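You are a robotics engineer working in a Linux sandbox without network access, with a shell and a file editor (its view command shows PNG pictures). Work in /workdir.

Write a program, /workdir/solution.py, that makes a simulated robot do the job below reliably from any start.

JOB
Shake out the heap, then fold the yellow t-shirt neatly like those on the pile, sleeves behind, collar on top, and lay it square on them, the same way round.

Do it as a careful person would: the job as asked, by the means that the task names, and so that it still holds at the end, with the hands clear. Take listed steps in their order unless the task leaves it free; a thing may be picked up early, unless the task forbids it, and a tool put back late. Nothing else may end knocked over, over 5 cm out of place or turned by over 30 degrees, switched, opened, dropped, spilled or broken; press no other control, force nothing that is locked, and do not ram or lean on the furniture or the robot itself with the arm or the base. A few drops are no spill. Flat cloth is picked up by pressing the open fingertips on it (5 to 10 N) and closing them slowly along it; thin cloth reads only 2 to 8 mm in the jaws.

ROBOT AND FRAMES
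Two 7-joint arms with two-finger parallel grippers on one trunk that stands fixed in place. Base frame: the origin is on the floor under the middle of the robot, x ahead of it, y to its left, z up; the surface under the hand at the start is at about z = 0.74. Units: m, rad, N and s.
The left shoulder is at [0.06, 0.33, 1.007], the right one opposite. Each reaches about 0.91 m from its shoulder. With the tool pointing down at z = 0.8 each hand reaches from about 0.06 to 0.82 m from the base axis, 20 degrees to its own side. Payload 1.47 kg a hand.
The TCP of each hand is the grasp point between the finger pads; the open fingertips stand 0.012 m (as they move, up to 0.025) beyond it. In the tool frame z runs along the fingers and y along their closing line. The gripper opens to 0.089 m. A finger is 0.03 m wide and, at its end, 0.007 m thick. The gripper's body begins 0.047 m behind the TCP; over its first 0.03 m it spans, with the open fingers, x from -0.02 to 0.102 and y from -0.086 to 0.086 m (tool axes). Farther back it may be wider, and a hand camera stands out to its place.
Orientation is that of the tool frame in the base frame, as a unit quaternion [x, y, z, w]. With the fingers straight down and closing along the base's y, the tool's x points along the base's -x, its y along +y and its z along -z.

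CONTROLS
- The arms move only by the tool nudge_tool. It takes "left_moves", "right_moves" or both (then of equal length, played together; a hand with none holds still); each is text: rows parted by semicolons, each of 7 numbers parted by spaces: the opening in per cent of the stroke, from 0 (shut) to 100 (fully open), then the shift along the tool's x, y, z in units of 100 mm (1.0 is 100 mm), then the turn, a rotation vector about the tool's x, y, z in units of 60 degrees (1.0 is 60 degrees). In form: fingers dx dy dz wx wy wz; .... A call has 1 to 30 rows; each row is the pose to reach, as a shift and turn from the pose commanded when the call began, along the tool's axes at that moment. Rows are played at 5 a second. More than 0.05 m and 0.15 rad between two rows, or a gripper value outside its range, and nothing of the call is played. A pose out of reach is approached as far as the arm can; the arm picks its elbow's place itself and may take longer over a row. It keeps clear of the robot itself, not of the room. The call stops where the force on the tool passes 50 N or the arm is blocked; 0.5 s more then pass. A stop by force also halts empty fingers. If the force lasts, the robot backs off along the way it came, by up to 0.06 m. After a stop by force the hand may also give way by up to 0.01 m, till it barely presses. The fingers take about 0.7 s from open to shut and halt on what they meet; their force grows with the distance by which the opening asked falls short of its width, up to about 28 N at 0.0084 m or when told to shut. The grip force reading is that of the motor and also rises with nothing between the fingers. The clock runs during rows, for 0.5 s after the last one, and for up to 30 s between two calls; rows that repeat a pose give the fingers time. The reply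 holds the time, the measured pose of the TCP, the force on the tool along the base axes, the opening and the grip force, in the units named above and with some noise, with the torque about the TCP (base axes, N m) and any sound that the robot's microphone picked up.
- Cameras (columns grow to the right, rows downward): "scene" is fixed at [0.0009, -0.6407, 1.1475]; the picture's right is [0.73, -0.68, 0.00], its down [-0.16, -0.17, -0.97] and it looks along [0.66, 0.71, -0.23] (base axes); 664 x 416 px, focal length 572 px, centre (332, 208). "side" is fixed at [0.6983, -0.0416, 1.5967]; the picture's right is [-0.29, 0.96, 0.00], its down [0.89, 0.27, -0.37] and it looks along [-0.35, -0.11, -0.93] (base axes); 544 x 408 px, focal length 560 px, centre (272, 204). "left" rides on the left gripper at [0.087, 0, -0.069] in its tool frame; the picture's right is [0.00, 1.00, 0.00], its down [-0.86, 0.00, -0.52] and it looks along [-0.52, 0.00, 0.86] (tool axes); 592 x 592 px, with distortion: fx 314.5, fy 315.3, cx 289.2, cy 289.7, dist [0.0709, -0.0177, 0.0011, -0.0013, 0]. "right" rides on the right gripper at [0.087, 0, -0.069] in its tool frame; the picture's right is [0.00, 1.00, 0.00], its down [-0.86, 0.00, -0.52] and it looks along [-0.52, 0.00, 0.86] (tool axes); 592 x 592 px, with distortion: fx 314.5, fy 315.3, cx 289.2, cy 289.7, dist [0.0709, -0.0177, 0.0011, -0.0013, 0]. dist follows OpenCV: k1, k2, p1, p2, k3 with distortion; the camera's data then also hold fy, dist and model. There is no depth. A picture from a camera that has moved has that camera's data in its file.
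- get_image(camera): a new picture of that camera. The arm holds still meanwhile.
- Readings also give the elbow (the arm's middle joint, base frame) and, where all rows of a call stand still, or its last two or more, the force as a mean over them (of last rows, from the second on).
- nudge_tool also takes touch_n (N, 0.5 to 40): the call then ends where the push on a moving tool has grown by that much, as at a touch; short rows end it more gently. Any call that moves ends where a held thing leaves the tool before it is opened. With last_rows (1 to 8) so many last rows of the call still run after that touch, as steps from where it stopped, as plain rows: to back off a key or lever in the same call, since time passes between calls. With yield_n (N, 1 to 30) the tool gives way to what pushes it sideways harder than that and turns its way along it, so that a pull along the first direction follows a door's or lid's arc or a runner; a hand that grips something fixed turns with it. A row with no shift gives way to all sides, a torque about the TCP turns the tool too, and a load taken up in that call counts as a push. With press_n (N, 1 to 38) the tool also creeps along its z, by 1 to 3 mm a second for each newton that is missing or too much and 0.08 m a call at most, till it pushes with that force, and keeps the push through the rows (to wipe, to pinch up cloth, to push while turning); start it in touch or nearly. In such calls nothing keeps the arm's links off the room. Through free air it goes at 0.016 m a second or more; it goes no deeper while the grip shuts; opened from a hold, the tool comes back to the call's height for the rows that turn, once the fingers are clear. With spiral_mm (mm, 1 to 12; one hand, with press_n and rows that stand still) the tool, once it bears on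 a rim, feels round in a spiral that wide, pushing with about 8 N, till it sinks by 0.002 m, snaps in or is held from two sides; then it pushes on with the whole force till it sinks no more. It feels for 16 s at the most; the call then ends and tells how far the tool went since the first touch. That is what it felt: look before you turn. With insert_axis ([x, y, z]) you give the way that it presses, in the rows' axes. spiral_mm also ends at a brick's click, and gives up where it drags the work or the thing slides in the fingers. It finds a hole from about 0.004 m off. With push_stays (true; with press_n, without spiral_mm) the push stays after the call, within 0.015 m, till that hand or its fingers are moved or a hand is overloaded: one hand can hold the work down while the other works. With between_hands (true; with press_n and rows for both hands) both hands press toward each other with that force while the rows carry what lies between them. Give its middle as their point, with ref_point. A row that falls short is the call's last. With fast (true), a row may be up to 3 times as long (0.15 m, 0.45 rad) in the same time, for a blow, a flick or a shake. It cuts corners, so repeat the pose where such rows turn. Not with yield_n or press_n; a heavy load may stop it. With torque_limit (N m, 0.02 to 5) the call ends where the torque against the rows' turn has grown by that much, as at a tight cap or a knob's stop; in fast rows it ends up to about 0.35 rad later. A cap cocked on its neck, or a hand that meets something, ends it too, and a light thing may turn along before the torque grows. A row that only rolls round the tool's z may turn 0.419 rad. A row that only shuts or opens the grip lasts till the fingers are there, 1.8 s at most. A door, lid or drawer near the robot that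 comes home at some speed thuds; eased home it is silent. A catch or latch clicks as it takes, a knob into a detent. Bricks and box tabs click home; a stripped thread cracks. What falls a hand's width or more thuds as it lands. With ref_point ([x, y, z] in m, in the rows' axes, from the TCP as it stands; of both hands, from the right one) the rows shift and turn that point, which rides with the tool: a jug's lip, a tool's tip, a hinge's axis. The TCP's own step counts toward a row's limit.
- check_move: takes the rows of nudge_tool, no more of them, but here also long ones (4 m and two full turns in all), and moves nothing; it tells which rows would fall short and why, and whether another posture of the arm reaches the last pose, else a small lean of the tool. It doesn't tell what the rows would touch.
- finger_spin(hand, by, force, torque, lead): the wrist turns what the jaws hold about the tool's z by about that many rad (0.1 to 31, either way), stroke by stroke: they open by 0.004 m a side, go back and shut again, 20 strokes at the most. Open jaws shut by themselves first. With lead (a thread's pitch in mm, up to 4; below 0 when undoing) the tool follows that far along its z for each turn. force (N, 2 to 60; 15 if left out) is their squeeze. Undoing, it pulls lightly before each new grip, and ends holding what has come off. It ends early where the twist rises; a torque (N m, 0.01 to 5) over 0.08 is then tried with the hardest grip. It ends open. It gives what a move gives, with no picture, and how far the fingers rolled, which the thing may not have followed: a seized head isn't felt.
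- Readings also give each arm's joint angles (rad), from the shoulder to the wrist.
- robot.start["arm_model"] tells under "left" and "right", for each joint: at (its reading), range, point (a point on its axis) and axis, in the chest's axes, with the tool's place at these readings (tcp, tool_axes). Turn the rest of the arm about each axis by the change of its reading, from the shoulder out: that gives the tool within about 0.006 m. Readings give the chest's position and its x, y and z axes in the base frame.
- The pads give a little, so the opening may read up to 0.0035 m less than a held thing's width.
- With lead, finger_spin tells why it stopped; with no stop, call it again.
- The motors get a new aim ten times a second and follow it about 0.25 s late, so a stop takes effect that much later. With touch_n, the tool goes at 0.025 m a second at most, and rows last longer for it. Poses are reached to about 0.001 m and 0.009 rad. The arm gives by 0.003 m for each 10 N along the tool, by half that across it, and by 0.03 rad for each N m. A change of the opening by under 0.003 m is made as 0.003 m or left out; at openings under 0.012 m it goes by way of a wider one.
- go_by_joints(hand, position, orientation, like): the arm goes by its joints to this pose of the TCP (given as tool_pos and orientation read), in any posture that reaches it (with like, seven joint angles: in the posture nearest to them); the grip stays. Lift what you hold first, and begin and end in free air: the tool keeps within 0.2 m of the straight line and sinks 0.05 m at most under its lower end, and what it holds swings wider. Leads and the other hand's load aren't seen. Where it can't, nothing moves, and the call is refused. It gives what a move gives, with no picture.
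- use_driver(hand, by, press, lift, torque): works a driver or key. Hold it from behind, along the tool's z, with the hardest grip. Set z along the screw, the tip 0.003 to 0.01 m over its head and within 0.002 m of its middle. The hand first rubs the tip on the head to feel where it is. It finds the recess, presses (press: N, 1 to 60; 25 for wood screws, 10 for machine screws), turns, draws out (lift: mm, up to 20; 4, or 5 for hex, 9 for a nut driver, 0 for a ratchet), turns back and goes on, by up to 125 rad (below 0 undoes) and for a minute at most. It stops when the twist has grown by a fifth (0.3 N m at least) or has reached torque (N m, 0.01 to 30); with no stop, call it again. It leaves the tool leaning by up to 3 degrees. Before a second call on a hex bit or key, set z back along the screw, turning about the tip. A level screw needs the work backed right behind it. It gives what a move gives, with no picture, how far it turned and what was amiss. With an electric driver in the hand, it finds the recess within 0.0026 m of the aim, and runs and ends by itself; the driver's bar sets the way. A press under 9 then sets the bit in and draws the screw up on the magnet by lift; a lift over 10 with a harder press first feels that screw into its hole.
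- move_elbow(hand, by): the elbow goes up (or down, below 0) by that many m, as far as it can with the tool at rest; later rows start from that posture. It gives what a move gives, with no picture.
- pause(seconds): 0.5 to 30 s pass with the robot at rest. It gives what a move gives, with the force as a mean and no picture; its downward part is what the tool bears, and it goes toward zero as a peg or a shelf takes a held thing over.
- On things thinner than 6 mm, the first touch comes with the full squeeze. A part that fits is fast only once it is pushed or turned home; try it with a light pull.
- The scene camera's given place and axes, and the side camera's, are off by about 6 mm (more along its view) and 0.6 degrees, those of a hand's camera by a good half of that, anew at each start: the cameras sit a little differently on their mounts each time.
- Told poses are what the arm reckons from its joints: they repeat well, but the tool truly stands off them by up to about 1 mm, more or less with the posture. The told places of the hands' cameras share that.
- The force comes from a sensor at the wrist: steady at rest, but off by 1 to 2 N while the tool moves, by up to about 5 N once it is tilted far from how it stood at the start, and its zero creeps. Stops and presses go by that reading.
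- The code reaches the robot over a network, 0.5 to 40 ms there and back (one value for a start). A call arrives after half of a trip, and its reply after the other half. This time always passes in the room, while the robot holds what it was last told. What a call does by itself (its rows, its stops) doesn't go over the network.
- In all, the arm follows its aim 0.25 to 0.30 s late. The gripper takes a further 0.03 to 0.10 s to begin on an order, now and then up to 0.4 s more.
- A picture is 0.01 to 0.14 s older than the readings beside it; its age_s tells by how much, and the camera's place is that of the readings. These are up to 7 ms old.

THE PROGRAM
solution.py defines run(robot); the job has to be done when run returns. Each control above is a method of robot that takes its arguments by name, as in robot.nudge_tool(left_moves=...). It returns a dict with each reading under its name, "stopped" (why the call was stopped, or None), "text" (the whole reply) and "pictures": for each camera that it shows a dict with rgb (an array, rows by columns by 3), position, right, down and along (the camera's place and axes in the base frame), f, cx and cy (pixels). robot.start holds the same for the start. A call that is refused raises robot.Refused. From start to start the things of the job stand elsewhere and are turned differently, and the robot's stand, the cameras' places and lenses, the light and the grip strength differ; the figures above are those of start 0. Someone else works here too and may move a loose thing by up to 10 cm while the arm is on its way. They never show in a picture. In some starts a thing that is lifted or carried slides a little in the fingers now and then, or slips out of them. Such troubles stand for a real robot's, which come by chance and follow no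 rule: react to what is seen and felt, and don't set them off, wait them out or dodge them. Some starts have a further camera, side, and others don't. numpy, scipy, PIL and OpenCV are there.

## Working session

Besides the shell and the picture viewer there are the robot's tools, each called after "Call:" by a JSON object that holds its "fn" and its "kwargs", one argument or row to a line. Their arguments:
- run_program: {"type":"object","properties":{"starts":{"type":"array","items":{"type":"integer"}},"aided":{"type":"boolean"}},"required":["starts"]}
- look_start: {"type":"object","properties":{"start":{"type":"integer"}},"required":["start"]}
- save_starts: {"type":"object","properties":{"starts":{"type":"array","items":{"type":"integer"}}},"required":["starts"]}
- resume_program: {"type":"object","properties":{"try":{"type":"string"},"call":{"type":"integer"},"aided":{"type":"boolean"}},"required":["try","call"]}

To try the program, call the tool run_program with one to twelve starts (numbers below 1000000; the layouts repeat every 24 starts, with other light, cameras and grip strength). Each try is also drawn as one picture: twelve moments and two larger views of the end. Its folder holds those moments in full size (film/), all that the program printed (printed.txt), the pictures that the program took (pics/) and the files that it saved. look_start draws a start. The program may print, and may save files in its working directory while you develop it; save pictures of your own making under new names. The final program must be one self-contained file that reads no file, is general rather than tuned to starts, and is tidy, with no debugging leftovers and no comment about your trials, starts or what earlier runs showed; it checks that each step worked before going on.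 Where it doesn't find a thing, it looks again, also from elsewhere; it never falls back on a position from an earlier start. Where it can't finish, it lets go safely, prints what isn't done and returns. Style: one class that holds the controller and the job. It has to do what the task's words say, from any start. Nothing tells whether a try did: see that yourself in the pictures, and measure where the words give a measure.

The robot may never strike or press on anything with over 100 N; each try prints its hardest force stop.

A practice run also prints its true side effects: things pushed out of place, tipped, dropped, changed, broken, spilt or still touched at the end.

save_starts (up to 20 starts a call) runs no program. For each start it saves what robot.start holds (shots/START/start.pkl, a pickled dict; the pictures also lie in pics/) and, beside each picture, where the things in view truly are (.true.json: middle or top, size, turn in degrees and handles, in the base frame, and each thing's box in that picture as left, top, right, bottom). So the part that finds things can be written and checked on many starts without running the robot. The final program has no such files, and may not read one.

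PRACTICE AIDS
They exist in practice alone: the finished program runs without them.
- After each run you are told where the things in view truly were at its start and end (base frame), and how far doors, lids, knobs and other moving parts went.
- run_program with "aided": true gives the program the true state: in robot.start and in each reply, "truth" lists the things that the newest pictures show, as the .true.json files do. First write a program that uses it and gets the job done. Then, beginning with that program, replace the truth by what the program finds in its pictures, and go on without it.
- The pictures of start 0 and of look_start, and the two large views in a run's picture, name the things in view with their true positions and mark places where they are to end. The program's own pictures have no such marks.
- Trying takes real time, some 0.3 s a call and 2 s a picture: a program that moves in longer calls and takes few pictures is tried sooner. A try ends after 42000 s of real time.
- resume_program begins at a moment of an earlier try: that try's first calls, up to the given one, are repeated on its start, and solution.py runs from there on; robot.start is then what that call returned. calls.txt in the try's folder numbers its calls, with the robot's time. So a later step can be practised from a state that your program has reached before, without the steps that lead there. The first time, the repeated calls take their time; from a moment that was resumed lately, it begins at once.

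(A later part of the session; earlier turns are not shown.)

View /workdir/v/m.png

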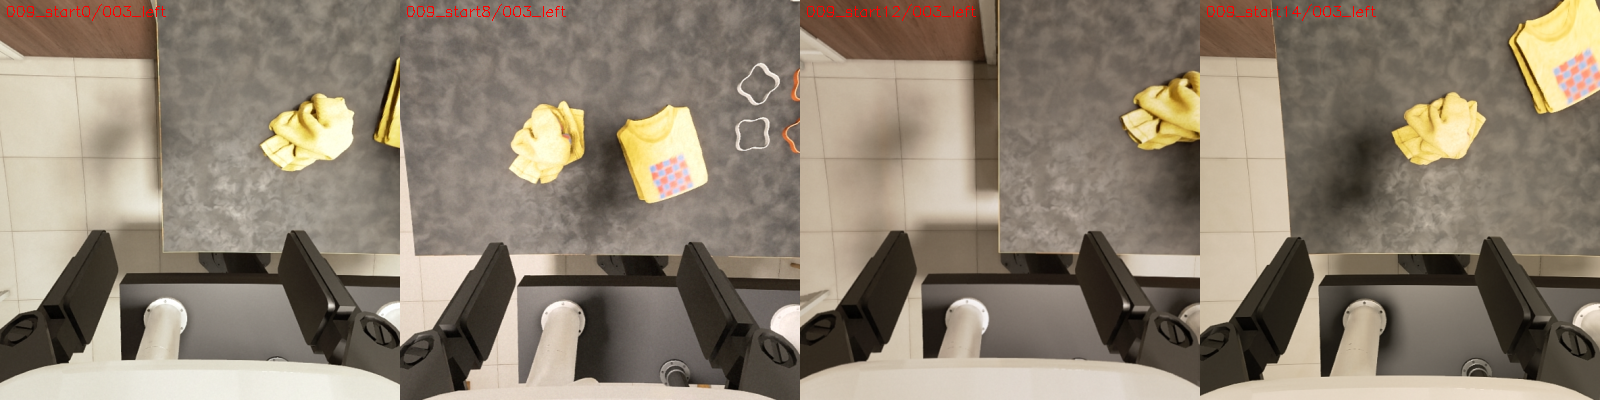

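```bash
cd /workdir; ls; ls src dev runs | head -120; cat src/head.py src/motion.py src/tail.py; cat dev/build.sh dev/devbase.py
```

```text
__pycache__
dev
pics
runs
shots
solution.py
src
start0
v
dev:
base.py
build.sh
devbase.py
e1.py
e2.py
e3.py
e4.py
kin.py
mock.py
mont.py
sv.py
t1.py
t2.py
t3.py
vis.py

runs:
003_start0
004_start0
005_start0
005_start11
005_start7
006_start0
006_start1
006_start10
006_start12
006_start4
006_start8
007_start0
008_start0
008_start1
008_start10
008_start12
008_start4
008_start8
009_start0
009_start1
009_start12
009_start13
009_start14
009_start16
009_start2
009_start20
009_start3
009_start5
009_start8
009_start9

src:
head.py
motion.py
tail.py
"""Shake out a t-shirt, fold it like those on the pile and lay it square on them."""
import itertools

import cv2
import numpy as np
from scipy.spatial.transform import Rotation

HANDS = ('left', 'right')
SIDE = {'left': 1.0, 'right': -1.0}
SHOULDER = {'left': np.array([0.06, 0.33, 1.007]), 'right': np.array([0.06, -0.33, 1.007])}
UP = np.array([0.0, 0.0, 1.0])
TABLE = 0.74
TIP = 0.0245            # from the TCP to the ends of the nearly shut fingers
WRIST = 0.272           # from the fingertips back to the wrist
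WRIST_OFFSET = 0.076    # the wrist joint stands this far beside the tool's axis
ARM = 0.635             # the greatest distance from shoulder to wrist that is used
CELL = 0.002            # plan views: the size of a cell and the corner of cell (0, 0)
ORIGIN = np.array([0.0, -1.0])
GRID = (560, 1000)


class ShirtFolder:
    """Controller and job.

    A hand's pose is an array [x, y, z, yaw, lean x, lean y, opening]: the place of the
    fingertips, the bearing (rad) of the side that carries the camera, the way and the angle
    by which the fingers lean from straight down, and the opening in per cent.
    """

    def __init__(self, robot):
        self.robot = robot
        self.reading = robot.start
        self.aim = {}
        for hand in HANDS:
            gap = self.reading[hand + '_finger_gap']
            self.aim[hand] = self.measured(hand, 0.0 if gap < 0.012 else min(100.0, gap / 0.00088))

    # ---- geometry ----

    @staticmethod
    def heading(angle):
        return np.array([np.cos(angle), np.sin(angle)])

    @staticmethod
    def bearing(vector):
        return float(np.arctan2(vector[1], vector[0]))

    @staticmethod
    def unit(vector):
        return np.asarray(vector, float) / max(np.linalg.norm(vector), 1e-9)

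    @staticmethod
    def across(vector):
        """The vector turned a quarter to the left."""
        return np.array([-vector[1], vector[0]])

    @staticmethod
    def wrap(angle):
        return (angle + np.pi) % (2 * np.pi) - np.pi

    @staticmethod
    def attitude(pose):
        return (Rotation.from_rotvec([pose[5], -pose[4], 0.0]) * Rotation.from_rotvec(UP * pose[3])
                * Rotation.from_quat([1, 0, 0, 0]))

    def outward(self, hand, place):
        return self.unit(np.asarray(place[:2]) - SHOULDER[hand][:2])

    def stretch(self, hand, pose):
        """The distance from shoulder to wrist at this pose."""
        angle = np.hypot(pose[4], pose[5])
        fingers = np.r_[np.sinc(angle / np.pi) * pose[4:6], -np.cos(angle)]
        span = pose[:3] - WRIST * fingers - SHOULDER[hand]
        along = span @ fingers
        return np.hypot(along, np.linalg.norm(span - along * fingers) - WRIST_OFFSET)

    def within_reach(self, hand, pose):
        """The pose, leaning outward by as much more as the arm needs to get there."""
        pose = pose.copy()
        for _ in range(170):
            if self.stretch(hand, pose) <= ARM:
                break
            pose[4:6] += 0.008 * self.outward(hand, pose)
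        return pose

    def pose(self, hand, place, z, yaw=None, lean=(0.0, 0.0), opening=None):
        """A pose with its yaw on the branch that the last joint can take."""
        if yaw is None:
            yaw = self.aim[hand][3]
        else:
            out = self.bearing(self.outward(hand, place))
            yaw = out + self.wrap(yaw - out)
        if opening is None:
            opening = self.aim[hand][6]
        return np.array([place[0], place[1], z, yaw, lean[0], lean[1], opening], float)

    def measured(self, hand, opening):
        turn = Rotation.from_quat(self.reading[hand + '_orientation'])
        fingers = turn.apply(UP)
        tip = np.array(self.reading[hand + '_tool_pos']) + TIP * fingers
        lean = self.unit(fingers[:2]) * np.arccos(np.clip(-fingers[2], -1, 1))
        camera = (Rotation.from_rotvec([-lean[1], lean[0], 0.0]) * turn).apply([1, 0, 0])
        rough = self.bearing(self.outward(hand, tip)) + SIDE[hand] * self.reading[hand + '_joint angles'][6]
        return np.r_[tip, rough + self.wrap(self.bearing(camera) - rough), lean, opening]

    # ---- motion ----

    def play(self, rows, **options):
        """Play a list of poses for each hand; False where the robot did not get through."""
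        count = len(next(iter(rows.values())))
        done = 0
        while done < count:
            turns = [max(abs(poses[i][3] - self.aim[hand][3]) for hand, poses in rows.items())
                     for i in range(done, min(done + 30, count))]
            end = done + max(1, len(list(itertools.takewhile(lambda turn: turn < 2.8, turns))))
            moves = {hand + '_moves': self.spell(hand, poses[done:end]) for hand, poses in rows.items()}
            self.reading = self.robot.nudge_tool(**moves, **options)
            cut = bool(self.reading['stopped']) or 'short by' in self.reading['text']
            for hand, poses in rows.items():
                seen = self.measured(hand, poses[end - 1][6])
                settled = np.linalg.norm(seen[:3] - poses[end - 1][:3]) < 0.0025
                self.aim[hand] = seen if cut or settled or 'press_n' in options else poses[end - 1].copy()
            if cut:
                return False
            done = end
        return True

    def spell(self, hand, poses):
        """Poses as rows of nudge_tool."""
        start = self.attitude(self.aim[hand])
        origin = self.aim[hand][:3] - start.apply(UP * TIP)
        rows = []
        for pose in poses:
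            turn = self.attitude(pose)
            shift = start.inv().apply(pose[:3] - turn.apply(UP * TIP) - origin) / 0.1
            twist = (start.inv() * turn).as_rotvec() / (np.pi / 3)
            rows.append(' '.join(f'{value:.4f}' for value in (np.clip(pose[6], 0, 100), *shift, *twist)))
        return '; '.join(rows)

    def move(self, ways, speed=0.22, **options):
        """Move the hands together through their waypoints, at a speed in m/s."""
        fast = speed > 0.24
        turn_step = 0.4 if fast else 0.135
        ways = {hand: [way] if isinstance(way, np.ndarray) else way for hand, way in ways.items()}
        last = {hand: self.aim[hand] for hand in ways}
        rows = {hand: [] for hand in ways}
        for index in range(max(len(way) for way in ways.values())):
            goal = {hand: self.within_reach(hand, way[min(index, len(way) - 1)]) for hand, way in ways.items()}
            for count in itertools.count(1):
                leg = {hand: [self.within_reach(hand, pose) for pose in np.linspace(last[hand], goal[hand], count + 1)[1:]]
                       for hand in ways}
                excess = max(self.longest_step([last[hand]] + leg[hand], speed / 5, turn_step) for hand in ways)
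                if excess <= 1:
                    break
            for hand in ways:
                rows[hand] += leg[hand]
            last = goal
        return self.play(rows, **({'fast': True} if fast else {}), **options)

    def longest_step(self, poses, shift, turn):
        """The longest step between these poses, as a share of what is allowed."""
        poses = np.array(poses)
        steps = np.diff(poses, axis=0)
        turns = np.linalg.norm(steps[:, 3:6], axis=1) + 0.4 * np.linalg.norm(poses[1:, 4:6], axis=1) * np.minimum(
            np.abs(steps[:, 3]), np.linalg.norm(steps[:, 4:6], axis=1))
        return max(np.linalg.norm(steps[:, :3], axis=1).max() / shift, turns.max() / turn)

    def shifted(self, hand, shift=(0.0, 0.0, 0.0), opening=None):
        pose = self.aim[hand].copy()
        pose[:3] += shift
        if opening is not None:
            pose[6] = opening
        return pose

    def viewpoint(self, hand, place, height=1.33, lean=0.28):
        """The pose that has the hand's camera over a place, with the fingers out of the way."""
        pose = self.pose(hand, place, height, 0.0, (lean, 0.0), 100.0)
        pose[:3] -= self.attitude(pose).apply([0.087, 0.0, -0.069 - TIP])
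        return pose



def run(robot):
    ShirtFolder(robot).work()
#!/bin/bash
cd /workdir
parts="src/head.py src/motion.py"
for p in see job; do [ -f src/$p.py ] && parts="$parts src/$p.py"; done
if [ -z "$1" ]; then cat $parts src/tail.py > solution.py; else cat $parts dev/devbase.py dev/$1.py > solution.py; fi
python3 -m py_compile solution.py

import pickle, time, sys, traceback
LOG=open('log.txt','a')
def print(*a,**k):
    LOG.write('  print: '+' '.join(map(str,a))+'\n'); LOG.flush()
def f3(v): return '['+' '.join('%.3f'%x for x in np.ravel(v))+']'
class Spy:
    def __init__(s,robot):
        s.r=robot; s.start=robot.start; s.Refused=robot.Refused; s.n=0; s.t=robot.start.get('t',0); s.t0=time.time(); s.last=robot.start; s.truth=robot.start.get('truth'); s.tag=''
    def log(s,*a): LOG.write('[%d %.1f|%.0f] '%(s.n,s.t,time.time()-s.t0)+' '.join(map(str,a))+'\n'); LOG.flush()
    def note(s,name,r,kw):
        s.n+=1; s.t=r.get('t',s.t); s.last=r
        hs=[h for h in HANDS if kw.get(h+'_moves')] or HANDS
        s.log('  .',name[:5],len((kw.get('left_moves') or kw.get('right_moves') or '').split(';')),{k:v for k,v in kw.items() if 'moves' not in k} or '',
              *['%s%s F%s g%.4f/%.0f'%(h[0].upper(),f3(r[h+'_tool_pos']),r[h+'_force'],r[h+'_finger_gap'],r[h+'_grip_force']) for h in hs])
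        for l in r['text'].split('\n'):
            if not l.startswith(('left_','right_','t:','chest','left joints','right joints')): s.log('  >>',l[:230])
        return r
    def nudge_tool(s,**kw): return s.note('nudge',s.r.nudge_tool(**kw),kw)
    def pause(s,**kw): return s.note('pause',s.r.pause(**kw),kw)
    def __getattr__(s,name):
        return lambda **kw: s.note(name,getattr(s.r,name)(**kw),kw)
    def get_image(s,camera):
        r=s.r.get_image(camera=camera); s.n+=1; s.truth=r.get('truth')
        t=[q for q in s.truth or [] if 'painting' in q['name']]
        s.log('  pic',camera,s.tag,*([f3(t[0]['own_corners']),f3(t[0]['neck']),t[0]['lies_open'],t[0]['top_z']] if t else []))
        p={k:v for k,v in r['pictures'][camera].items() if k!='rgb'}
        pickle.dump({'pic':p,'cam':camera,'tag':s.tag,'n':s.n,'jpg':cv2.imencode('.png',r['pictures'][camera]['rgb'])[1],'state':{k:v for k,v in s.last.items() if k not in('pictures','arm_model')},'truth':s.truth},open('shot_%03d_%s_%s.pkl'%(s.n,camera,s.tag),'wb'))
        return r
def run(robot):
    spy=Spy(robot)
    try: Dev(spy).work()
    except Exception as e:
        traceback.print_exc(file=LOG); sys.stdout.write('ERR '+repr(e)[:200]+'\n')
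    spy.log('end'); LOG.flush()
```

```bash
cd /workdir; cat dev/sv.py dev/mont.py dev/vis.py; cat dev/mock.py dev/t3.py; cat dev/e4.py
```

```text
import sys,glob,pickle; sys.path.insert(0,'/workdir/dev')
from vis import *; from mont import mont
def load(f):
    d=pickle.load(open(f,'rb'))
    if 'jpg' in d: d['pic']['rgb']=cv2.imdecode(d['jpg'],1)
    return d
def view(f,half=0.33,res=0.0011,z=0.745,c=None):
    d=load(f); t=[t for t in d.get('truth') or [] if 'painting' in t['name']]
    if c is None:
        if t: c=t[0]['centre']
        else:
            p=d['pic']; a=np.array(p['along'])-0.28*np.array(p['down']); c=np.array(p['position'])+a*(z-p['position'][2])/a[2]
    o=ortho(d['pic'],z,(c[0]-half,c[0]+half),(c[1]-half,c[1]+half),res)[:,:,::-1].copy()
    if t:
        for i,p in enumerate(t[0]['own_corners']+[t[0]['neck']]):
            cv2.circle(o,(int((c[1]+half-p[1])/res),int((c[0]+half-p[0])/res)),2,(255,0,0),-1)
    cv2.putText(o,f.split('/')[-2].replace('start','')+' '+f.split('/')[-1][5:-4],(5,14),0,0.45,(0,0,255),1)
    return o
if __name__=='__main__':
    mont([view(f,float(sys.argv[3]),float(sys.argv[3])*2/int(sys.argv[2])) for f in sys.argv[4:]],'/workdir/v/m.png',int(sys.argv[1]),int(sys.argv[2]))
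import sys,cv2,numpy as np,glob
def mont(files,out,cols=3,w=592):
    ims=[]
    for f in files:
        im=cv2.imread(f) if isinstance(f,str) else f
        s=w/im.shape[1]; im=cv2.resize(im,(w,int(im.shape[0]*s)),interpolation=cv2.INTER_AREA)
        if isinstance(f,str): cv2.putText(im,'/'.join(f.split('/')[-3::2])[:-4],(5,16),0,0.5,(0,0,255),1)
        ims.append(im)
    H=max(i.shape[0] for i in ims)
    ims=[np.pad(i,((0,H-i.shape[0]),(0,0),(0,0))) for i in ims]
    while len(ims)%cols: ims.append(ims[0]*0)
    cv2.imwrite(out,np.vstack([np.hstack(ims[i:i+cols]) for i in range(0,len(ims),cols)]))
if __name__=='__main__':
    mont(sys.argv[3:],'/workdir/v/m.png',int(sys.argv[1]),int(sys.argv[2]))
import numpy as np, cv2
def project(pic,P):
    P=np.asarray(P,float); d=P-np.asarray(pic['position'])
    z=d@np.asarray(pic['along']); zz=np.maximum(z,1e-3)
    x=d@np.asarray(pic['right'])/zz; y=d@np.asarray(pic['down'])/zz
    r2=x*x+y*y; bad=(z<1e-3)|(r2>2.2)
    if 'dist' in pic:
        k1,k2,p1,p2,k3=pic['dist']; k=1+k1*r2+k2*r2*r2+k3*r2**3
        x,y=x*k+2*p1*x*y+p2*(r2+2*x*x),y*k+p1*(r2+2*y*y)+2*p2*x*y
    u=pic['cx']+pic['f']*x; v=pic['cy']+pic.get('fy',pic['f'])*y
    return np.stack([np.where(bad,-1e4,u),np.where(bad,-1e4,v)],-1)
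def ortho(pic,z=0.742,x=(0.0,1.1),y=(-0.8,1.0),res=0.002):
    xs=np.arange(x[1],x[0],-res); ys=np.arange(y[1],y[0],-res)
    X,Y=np.meshgrid(xs,ys,indexing='ij')
    uv=project(pic,np.stack([X,Y,X*0+z],-1)).astype(np.float32)
    return cv2.remap(pic['rgb'],uv[...,0],uv[...,1],cv2.INTER_LINEAR)
import numpy as np, pickle, json, glob, sys
from scipy.spatial.transform import Rotation as Rot
from kin import Arm
def segdist(a,b,c,d):
    t=np.linspace(0,1,12)[:,None]; return np.linalg.norm((a+(b-a)*t)[:,None]-(c+(d-c)*t)[None],axis=2).min()
class Mock:
    class Refused(Exception): pass
    def __init__(s,n,truth=None,pics=None):
        s.start=pickle.load(open(f'/workdir/shots/{n}/start.pkl','rb'))
        th={}
        for f in sorted(glob.glob(f'/workdir/shots/{n}/pics/*.true.json')):
            for t in json.load(open(f))['things']: th[(t['name'],tuple(t['centre']))]=t
        s.start['truth']=list(th.values()); s.truth=truth; s.pics=pics
        s.arm={h:Arm(h,s.start) for h in('left','right')}; s.q={h:s.arm[h].at.copy() for h in s.arm}
        s.t=0; s.gap={h:0.089 for h in s.arm}; s.nshot=0; s.minclear=9; s.calls=0; s.note=[]
    def state(s,text=''):
        d={'t':s.t,'stopped':None,'text':text or 't:','pictures':{}}
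        for h,a in s.arm.items():
            x,R,P,A=a.fk(s.q[h]); d[h+'_tool_pos']=list(x); d[h+'_orientation']=list(Rot.from_matrix(R).as_quat())
            d[h+'_force']=[0,0,0]; d[h+'_finger_gap']=max(s.gap[h],0.004); d[h+'_grip_force']=20*(s.gap[h]<0.003); d[h+'_joint angles']=list(s.q[h]); d[h+'_elbow']=list(P[3])
        return d
    def caps(s,h):
        x,R,P,A=s.arm[h].fk(s.q[h]); T=lambda v:x+R@np.array(v)
        return [(P[0]-[0,0,0.27],P[0],0.065),(P[0],P[3],0.06),(P[3],P[5],0.055),(P[5],P[6],0.05),(P[6],T([0,0,-0.08]),0.045),
                (T([0,-0.06,-0.05]),T([0,0.06,-0.05]),0.025),(T([0,0,-0.1]),T([0.087,0,-0.07]),0.02),(T([0,0,-0.05]),T([0,0,0.02]),0.018)]
    def nudge_tool(s,left_moves=None,right_moves=None,fast=False,**kw):
        s.calls+=1
        mv={h:np.array([[float(v) for v in r.split()] for r in m.split(';')]) for h,m in(('left',left_moves),('right',right_moves)) if m}
        n=len(next(iter(mv.values()))); assert n<=30 and all(len(m)==n for m in mv.values())
        k=3 if fast else 1; P0={h:s.arm[h].fk(s.q[h])[:2] for h in mv}
        for h,m in mv.items():
            assert m[:,0].min()>=0 and m[:,0].max()<=100
            d=np.linalg.norm(np.diff(np.r_[np.zeros((1,3)),m[:,1:4]*0.1],axis=0),axis=1)
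            r=Rot.from_rotvec(np.r_[np.zeros((1,3)),m[:,4:]*np.pi/3]); a=(r[:-1].inv()*r[1:]).magnitude()
            if d.max()>0.05*k or a.max()>0.15*k: raise s.Refused('step %.3f %.3f'%(d.max(),a.max()))
        for i in range(n):
            for h,m in mv.items():
                x,R=P0[h]; p=x+R@m[i,1:4]*0.1; Rr=R@Rot.from_rotvec(m[i,4:]*np.pi/3).as_matrix()
                q,e=s.arm[h].ik(p,Rr,s.q[h]); s.q[h]=q; s.gap[h]=m[i,0]*0.00089
                if e>0.004 or abs(q[6])>3.05:
                    return s.state('%s hand out of reach, short by: row %d e=%.3f q=%s p=%s'%(h,i,e,q.round(2),p.round(3)))
            c=min(segdist(a,b,c,d)-r1-r2 for a,b,r1 in s.caps('left') for c,d,r2 in s.caps('right'))
            if c<0.02: s.note.append((s.calls,round(c,3)))
            s.minclear=min(s.minclear,c)
            s.t+=0.2
        s.t+=0.5
        return s.state()
    def pause(s,seconds): s.t+=seconds; return s.state()
    def get_image(s,camera):
        s.nshot+=1
        return {'pictures':{camera:{}},'truth':s.truth(s) if s.truth else s.start['truth']}
import os,sys; from mock import *
os.makedirs('/tmp/mock',exist_ok=True); os.chdir('/tmp/mock'); os.system('rm -f log.txt *.pkl')
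g={}; exec(open('/workdir/solution.py').read(),g)
Mock.get_image=lambda s,camera:{'pictures':{camera:{'rgb':np.zeros((4,4,3),np.uint8)}}}
for n in range(24):
    m=Mock(n); g['run'](m); print(n,round(m.t,1),round(m.minclear,3),m.note[:3],end='; ')
os.system('grep ">>" log.txt')
class Dev(ShirtFolder):
    def work(s):
        s.move({h:s.viewpoint(h,(0.5,SIDE[h]*0.24),1.33,0.42) for h in HANDS},speed=0.6)
        s.robot.tag='over'
        for h in HANDS: s.robot.get_image(camera=h)
```

```bash
cd /workdir; cat dev/base.py dev/e3.py; cat runs/009_start0/log.txt; ls runs/009_start0 runs/008_start4
```

```text
import numpy as np, cv2, json, pickle, time
from scipy.spatial.transform import Rotation as Rot, Slerp

HANDS=('left','right')
LOG=open('log.txt','a')
def down(yaw=0.0, pitch=0.0, roll=0.0):
    """yaw about z (deg), pitch>0 leans fingers away from camera side (outward)."""
    return Rot.from_euler('z',yaw,degrees=True)*Rot.from_euler('y',-pitch,degrees=True)*Rot.from_euler('x',roll,degrees=True)*Rot.from_quat([0,1,0,0])
CAM_POS=np.array([0.087,0,-0.069]); CAM_TILT=31.2
class Base:
    def __init__(s,robot):
        s.r=robot; s.st=robot.start; s.n=0
        s.open={h:(100.0 if s.st[h+'_finger_gap']>0.08 else (0.0 if s.st[h+'_finger_gap']<0.012 else s.st[h+'_finger_gap']/0.00089)) for h in HANDS}
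        s.t0=time.time(); s.tr=s.st.get('truth')
    def pos(s,h): return np.array(s.st[h+'_tool_pos'],float)
    def rot(s,h): return Rot.from_quat(s.st[h+'_orientation'])
    def log(s,*a): print('[%.1f|%.0f]'%(s.st['t'],time.time()-s.t0),*a,flush=True,file=LOG)
    def rows(s,h,path):
        p0,r0=s.pos(h),s.rot(h); out=[]
        for p,r,o in path:
            d=r0.inv().apply(np.asarray(p)-p0)/0.1
            w=(r0.inv()*r).as_rotvec()/(np.pi/3)
            out.append('%.1f %.4f %.4f %.4f %.4f %.4f %.4f'%(o,*d,*w))
        return '; '.join(out)
    def play(s,paths,**kw):
        n=max(len(p) for p in paths.values())
        paths={h:p+[p[-1]]*(n-len(p)) for h,p in paths.items()}
        i=0
        while i<n:
            j=min(n,i+30)
            turn=max((s.rot(h).inv()*p[k][1]).magnitude() for h,p in paths.items() for k in range(i,j))
            if turn>2.9: j=min(j,i+18)
            a={h+'_moves':s.rows(h,p[i:j]) for h,p in paths.items()}
            s.st=s.r.nudge_tool(**a,**kw)
            for h,p in paths.items(): s.open[h]=p[j-1][2]
            for l in s.st['text'].split('\n'):
                if not l.startswith(('left_','right_','t:','chest','left joints','right joints')): s.log('   >',l)
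                if 'out of reach' in l or 'short by' in l:
                    s.log(s.st['text']); raise RuntimeError(l)
            if s.st['stopped']:
                s.log('stopped:',s.st['stopped']); return False
            i=j
        return True
    def go(s,step=0.045,turn=0.13,kw={},**tg):
        """tg: hand -> list of waypoints (pos, rot or None, opening or None) or a single one"""
        tg={h:(v if isinstance(v,list) else [v]) for h,v in tg.items()}
        cur={h:(s.pos(h),s.rot(h),s.open[h]) for h in tg}; paths={h:[] for h in tg}
        for k in range(max(len(v) for v in tg.values())):
            nxt={}
            for h,v in tg.items():
                w=tuple(v[min(k,len(v)-1)])+(None,None)
                nxt[h]=(cur[h][0] if w[0] is None else np.array(w[0],float),cur[h][1] if w[1] is None else w[1],cur[h][2] if w[2] is None else w[2])
            n=max(max(1,int(np.ceil(np.linalg.norm(nxt[h][0]-cur[h][0])/step)),int(np.ceil((cur[h][1].inv()*nxt[h][1]).magnitude()/turn))) for h in tg)
            for h in tg:
                rv=(cur[h][1].inv()*nxt[h][1]).as_rotvec()
                for i in range(1,n+1):
                    u=i/n
                    paths[h].append((cur[h][0]+(nxt[h][0]-cur[h][0])*u,cur[h][1]*Rot.from_rotvec(rv*u),cur[h][2]+(nxt[h][2]-cur[h][2])*u))
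            cur=nxt
        ok=s.play(paths,**kw)
        for h in tg:
            e=np.linalg.norm(s.pos(h)-cur[h][0])
            if e>0.006 and not kw: s.log('short',h,round(e,3),s.pos(h),cur[h][0].round(3))
        return ok
    def grip(s,n=1,kw={},**o):
        return s.play({h:[(s.pos(h),s.rot(h),s.open[h]+(v-s.open[h])*(i+1)/n) for i in range(n)] for h,v in o.items()},**kw)
    def shot(s,cam,tag=''):
        r=s.r.get_image(camera=cam); s.tr=r.get('truth'); p=r['pictures'][cam]
        s.n+=1
        tr=[t for t in r.get('truth',[]) if 'painting' in t['name']]
        s.log('shot',s.n,cam,tag,brief(s) if tr else '')
        pickle.dump({'pic':p,'state':{k:v for k,v in s.st.items() if k!='pictures'},'truth':r.get('truth')},open('shot_%03d_%s_%s.pkl'%(s.n,cam,tag),'wb'))
        return p
    def show(s,tag=''):
        s.log(tag,{h:(s.st[h+'_tool_pos'],s.st[h+'_force'],s.st[h+'_finger_gap'],s.st[h+'_grip_force']) for h in HANDS})
    def truth(s):
        return [t for t in s.tr if 'painting' in t['name']][0]

TIP=0.0245
SH={'left':np.array([0.06,0.33,1.007]),'right':np.array([0.06,-0.33,1.007])}
def need_lean(h,tip,reach=0.625):
    d=np.asarray(tip)-SH[h]; r=np.hypot(d[0],d[1])
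    for a in np.radians(np.arange(0,100,0.5)):
        if np.hypot(r-0.272*np.sin(a)-0.076*np.cos(a), d[2]+0.272*np.cos(a)-0.076*np.sin(a))<reach: break
    return np.degrees(a)
def pose(h,tip,yaw,lean=None,o=None):
    """tip point; yaw in deg; lean outward from own shoulder"""
    tip=np.asarray(tip,float); d=tip-SH[h]; az=np.arctan2(d[1],d[0])
    if lean is None: lean=need_lean(h,tip)
    R=Rot.from_rotvec(np.radians(lean)*np.array([np.sin(az),-np.cos(az),0]))*down(yaw)
    return (tip-R.apply([0,0,TIP]),R,o)
def tip(s,h): return s.pos(h)+s.rot(h).apply([0,0,TIP])
Base.tip=tip

UP=np.array([0,0,1.0])
def azim(h,p): return np.degrees(np.arctan2(p[1]-SH[h][1],p[0]-SH[h][0]))
def cur_yaw(s,h):
    R=s.rot(h); z=R.apply([0,0,1.0]); ax=np.cross(z,-UP); n=np.linalg.norm(ax)
    if n>1e-6: R=Rot.from_rotvec(ax/n*np.arctan2(n,-z[2]))*R
    x=R.apply([1.0,0,0]); y=np.degrees(np.arctan2(-x[1],-x[0]))
    ref=azim(h,s.tip(h))+180+(1 if h=='left' else -1)*np.degrees(s.st[h+'_joint angles'][6])
    return y+360*np.round((ref-y)/360)
Base.yaw=cur_yaw
def fit(h,p,yaw):
    a=azim(h,p); return a+(yaw-a)%360
def travel(s,kw={},step=0.045,turn=0.13,**tg):
    """waypoints (tip,yaw,lean,open); yaw unwrapped so that yaw-azimuth lies in 0..360"""
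    tg={h:(v if isinstance(v,list) else [v]) for h,v in tg.items()}
    out={h:[] for h in tg}; cur={}
    for h in tg:
        z=s.rot(h).apply([0,0,1.0]); cur[h]=(s.tip(h),s.yaw(h),np.degrees(np.arccos(np.clip(-z[2],-1,1))),s.open[h])
    for k in range(max(map(len,tg.values()))):
        nxt={}
        for h,v in tg.items():
            w=tuple(v[min(k,len(v)-1)])+(None,)*3; p=np.array(w[0],float)
            nxt[h]=(p,cur[h][1] if w[1] is None else fit(h,p,w[1]),need_lean(h,p) if w[2] is None else w[2],cur[h][3] if w[3] is None else w[3])
        n=max(max(1,int(np.ceil(np.linalg.norm(nxt[h][0]-cur[h][0])/step)),int(np.ceil(np.radians(np.hypot(nxt[h][1]-cur[h][1],nxt[h][2]-cur[h][2]))/turn))) for h in tg)
        for h in tg:
            for i in range(1,n+1):
                p,y,l,o=[a+(b-a)*i/n for a,b in zip(cur[h],nxt[h])]
                out[h].append(pose(h,p,y,max(l,need_lean(h,p,0.635)),o))
        cur=nxt
    return s.go(step=step*1.09,turn=turn*1.13,kw=kw,**out)
Base.travel=travel
def pinch(s,n=2,force=7,**P):
    """P: hand -> (point,yaw,opening)"""
    s.travel(**{h:[(np.array([*p[:2],0.79]),y,None,o),(np.array([*p[:2],0.745]),y)] for h,(p,y,o) in P.items()})
    s.grip(n=5,kw=dict(press_n=force),**{h:v[2] for h,v in P.items()}); s.show('pressed')
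    s.grip(n=n,kw=dict(press_n=force),**{h:0 for h in P}); s.show('shut')
Base.pinch=pinch
def brief(s):
    t=s.truth(); return (t['own_corners'],t['neck'],t['lies_open'],t['top_z'])

def run(robot):
    try: main(robot)
    except Exception as e:
        import traceback; traceback.print_exc(file=LOG); print('ERR',repr(e)[:300])
    LOG.flush()
def main(robot):
    s=Base(robot); w0=time.time()
    t=s.truth(); c=np.array(t['centre']); oc=np.array(t['own_corners'])
    pile=[q for q in s.tr if 'folded' in q['name']][0]['centre']
    yc=pile[1]+0.385
    var=int(round(abs(pile[0])*1000+abs(pile[1])*1000))%3; s.log('variant',var,'wall',w0)
    A,B=oc[2].copy(),oc[3].copy(); u=(A-B); u[2]=0; u/=np.linalg.norm(u)
    B-=u*0.018; A+=u*0.002
    ang=np.degrees(np.arctan2(u[1],u[0]))
    yl=ang+180; yr=ang
    s.travel(left=(A+UP*0.15+u*0.03,yl,None,45),right=(B+UP*0.15-u*0.03,yr,None,45),step=0.12,turn=0.38,kw=dict(fast=True))
    s.pinch(left=(A,yl,45),right=(B,yr,45))
    H=1.15
    def seq(w,pts): return dict(left=[([x,yc+w,z],270) for x,z in pts],right=[([x,yc-w,z],90) for x,z in pts])
    s.travel(left=[(A+UP*0.1,yl),([0.6,yc+0.2,H],270)],right=[(B+UP*0.1,yr),([0.6,yc-0.2,H],90)]); s.show('up')
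    s.travel(**seq(0.28,[(0.6,H)]),step=0.005,kw=dict(touch_n=3)); s.show('taut')
    w=np.linalg.norm(s.tip('left')-s.tip('right'))/2-0.01; s.log('half',w)
    s.travel(**seq(w,[(0.6,H),(0.6,H-0.08),(0.6,H),(0.6,H-0.08),(0.6,H),(0.6,H)]),step=0.13,turn=0.38,kw=dict(fast=True)); s.show('shaken')
    s.travel(**seq(w,[(0.7,H-0.03),(0.7,1.0),(0.55,0.87),(0.42,0.79),(0.33,0.765)])); s.show('laid')
    s.grip(left=45,right=45)
    s.travel(left=[([0.33,yc+w+0.02,0.85],270),([0.36,yc,1.17],210,25,100)],right=[([0.33,yc-w-0.02,0.85],90),([0.35,yc-0.35,1.0],120)],step=0.12,turn=0.38,kw=dict(fast=True)); s.show('view')
    s.shot('left','flat1')
    oc=np.array(s.truth()['own_corners']); A,B=oc[1].copy(),oc[0].copy()
    u=(A-B); u[2]=0; u/=np.linalg.norm(u); n=np.array([u[1],-u[0],0]); ang=np.degrees(np.arctan2(u[1],u[0]))
    inset=[0.010,0.018,0.003][var]
    A+=-u*0.008-n*inset; B+=u*0.008-n*inset; w=np.linalg.norm((A-B)[:2])/2+0.002
    yl=ang+180; yr=ang
    s.travel(left=(A+UP*0.12,yl,None,45),right=(B+UP*0.12,yr,None,45),step=0.12,turn=0.38,kw=dict(fast=True))
    s.pinch(left=(A,yl,45),right=(B,yr,45))
    H=1.28
    s.travel(**seq(w,[(0.58,0.85),(0.5,1.1),(0.6,H)])); s.show('up')
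    s.shot('scene','hang'); s.shot('side','hang')
    s.travel(**seq(w,[(0.6,H),(0.6,H-0.06),(0.6,H),(0.6,H-0.06),(0.6,H),(0.6,H)]),step=0.13,turn=0.38,kw=dict(fast=True)); s.show('shaken')
    s.shot('scene','hang2')
    xf=min(0.8,0.06+np.sqrt(0.85**2-(yc-w+0.33)**2))
    s.travel(**seq(w,[(xf,1.23),(xf,1.16),(xf-0.17,0.97),(0.42,0.81),(0.34,0.77),(0.29,0.755)])); s.show('laid')
    s.grip(left=30,right=30)
    s.travel(left=[([0.28,yc+w,0.85],270),([0.36,yc,1.2],210,25,100)],right=[([0.28,yc-w,0.85],90),([0.35,yc-0.35,1.0],120)],step=0.12,turn=0.38,kw=dict(fast=True)); s.show('view')
    s.shot('left','flat2'); s.shot('side','flat2')
    print('wall',time.time()-w0)
[1 2.4|6]   . nudge 8 {'fast': True} L[0.441 0.222 1.213] F[-0.3, 0.1, -0.1] g0.0888/0 R[0.451 -0.253 1.207] F[1.1, 0.5, -0.8] g0.0888/0
[2 3.3|7]   . nudge 1 {'fast': True} L[0.449 0.239 1.232] F[-0.1, 0.6, 0.1] g0.0888/0 R[0.449 -0.240 1.232] F[0.9, 0.8, -0.3] g0.0888/0
[3 3.3|8]   pic left over [0.660 -0.063 0.741 0.587 -0.057 0.741 0.551 0.054 0.741 0.621 -0.138 0.741] [0.503 -0.015 0.745] 0.21 0.851
[4 3.3|9]   pic right over [0.660 -0.063 0.741 0.587 -0.057 0.741 0.551 0.054 0.741 0.621 -0.138 0.741] [0.503 -0.015 0.745] 0.21 0.851
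[4 3.3|9] end
runs/008_start4:
calls.txt
film
film.png
log.txt
pics
printed.txt
shot_001_left_flat1.pkl
shot_002_scene_hang.pkl
shot_003_side_hang.pkl
shot_004_scene_hang2.pkl
shot_005_left_flat2.pkl
shot_006_side_flat2.pkl
solution.py

runs/009_start0:
calls.txt
film
film.png
log.txt
pics
printed.txt
shot_003_left_over.pkl
shot_004_right_over.pkl
solution.py
```

View /workdir/start0/pics/000_side.png

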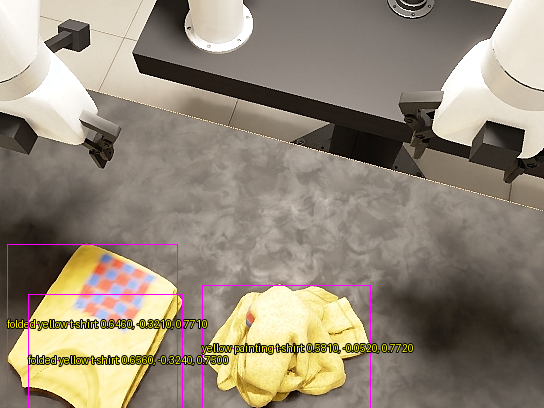

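```bash
cd /workdir; python3 dev/sv.py 2 640 0.33 runs/008_start4/shot_001_left_flat1.pkl runs/008_start4/shot_005_left_flat2.pkl runs/008_start0/shot_005_left_flat2.pkl runs/008_start12/shot_005_left_flat2.pkl; cat shots/0/pics/000_side.true.json | head -c 3000
```

```text
{"time_s": 0.0, "things": [{"name": "yellow painting t-shirt", "centre": [0.581, -0.052, 0.772], "corners": [[0.492, 0.009, 0.742], [0.633, -0.163, 0.743], [0.671, -0.121, 0.743], [0.556, 0.073, 0.749]], "top_z": 0.851, "own_corners": [[0.66, -0.063, 0.741], [0.587, -0.057, 0.741], [0.551, 0.054, 0.741], [0.621, -0.138, 0.741]], "lies_open": 0.21, "neck": [0.503, -0.015, 0.745], "box": [202, 285, 370, 408]}, {"name": "folded yellow t-shirt", "centre": [0.646, -0.321, 0.771], "size": [0.189, 0.229, 0.021], "yaw": -99.0, "tilt": 0, "foot_top_z": [0.761, 0.782], "box": [7, 244, 177, 408]}, {"name": "folded yellow t-shirt", "centre": [0.656, -0.324, 0.75], "size": [0.189, 0.229, 0.021], "yaw": -101.0, "tilt": 0, "foot_top_z": [0.738, 0.762], "box": [28, 294, 182, 408]}, {"name": "white wavy ring", "centre": [0.59, -0.567, 0.745], "size": [0.095, 0.095, 0.01], "yaw": -38.0, "tilt": 0, "foot_top_z": [0.74, 0.75]}, {"name": "white wavy ring", "centre": [0.71, -0.567, 0.745], "size": [0.095, 0.095, 0.01], "yaw": -83.0, "tilt": 0, "foot_top_z": [0.74, 0.75]}, {"name": "orange wavy ring", "centre": [0.59, -0.692, 0.745], "size": [0.095, 0.095, 0.01], "yaw": -97.0, "tilt": 0, "foot_top_z": [0.74, 0.75]}]}
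```

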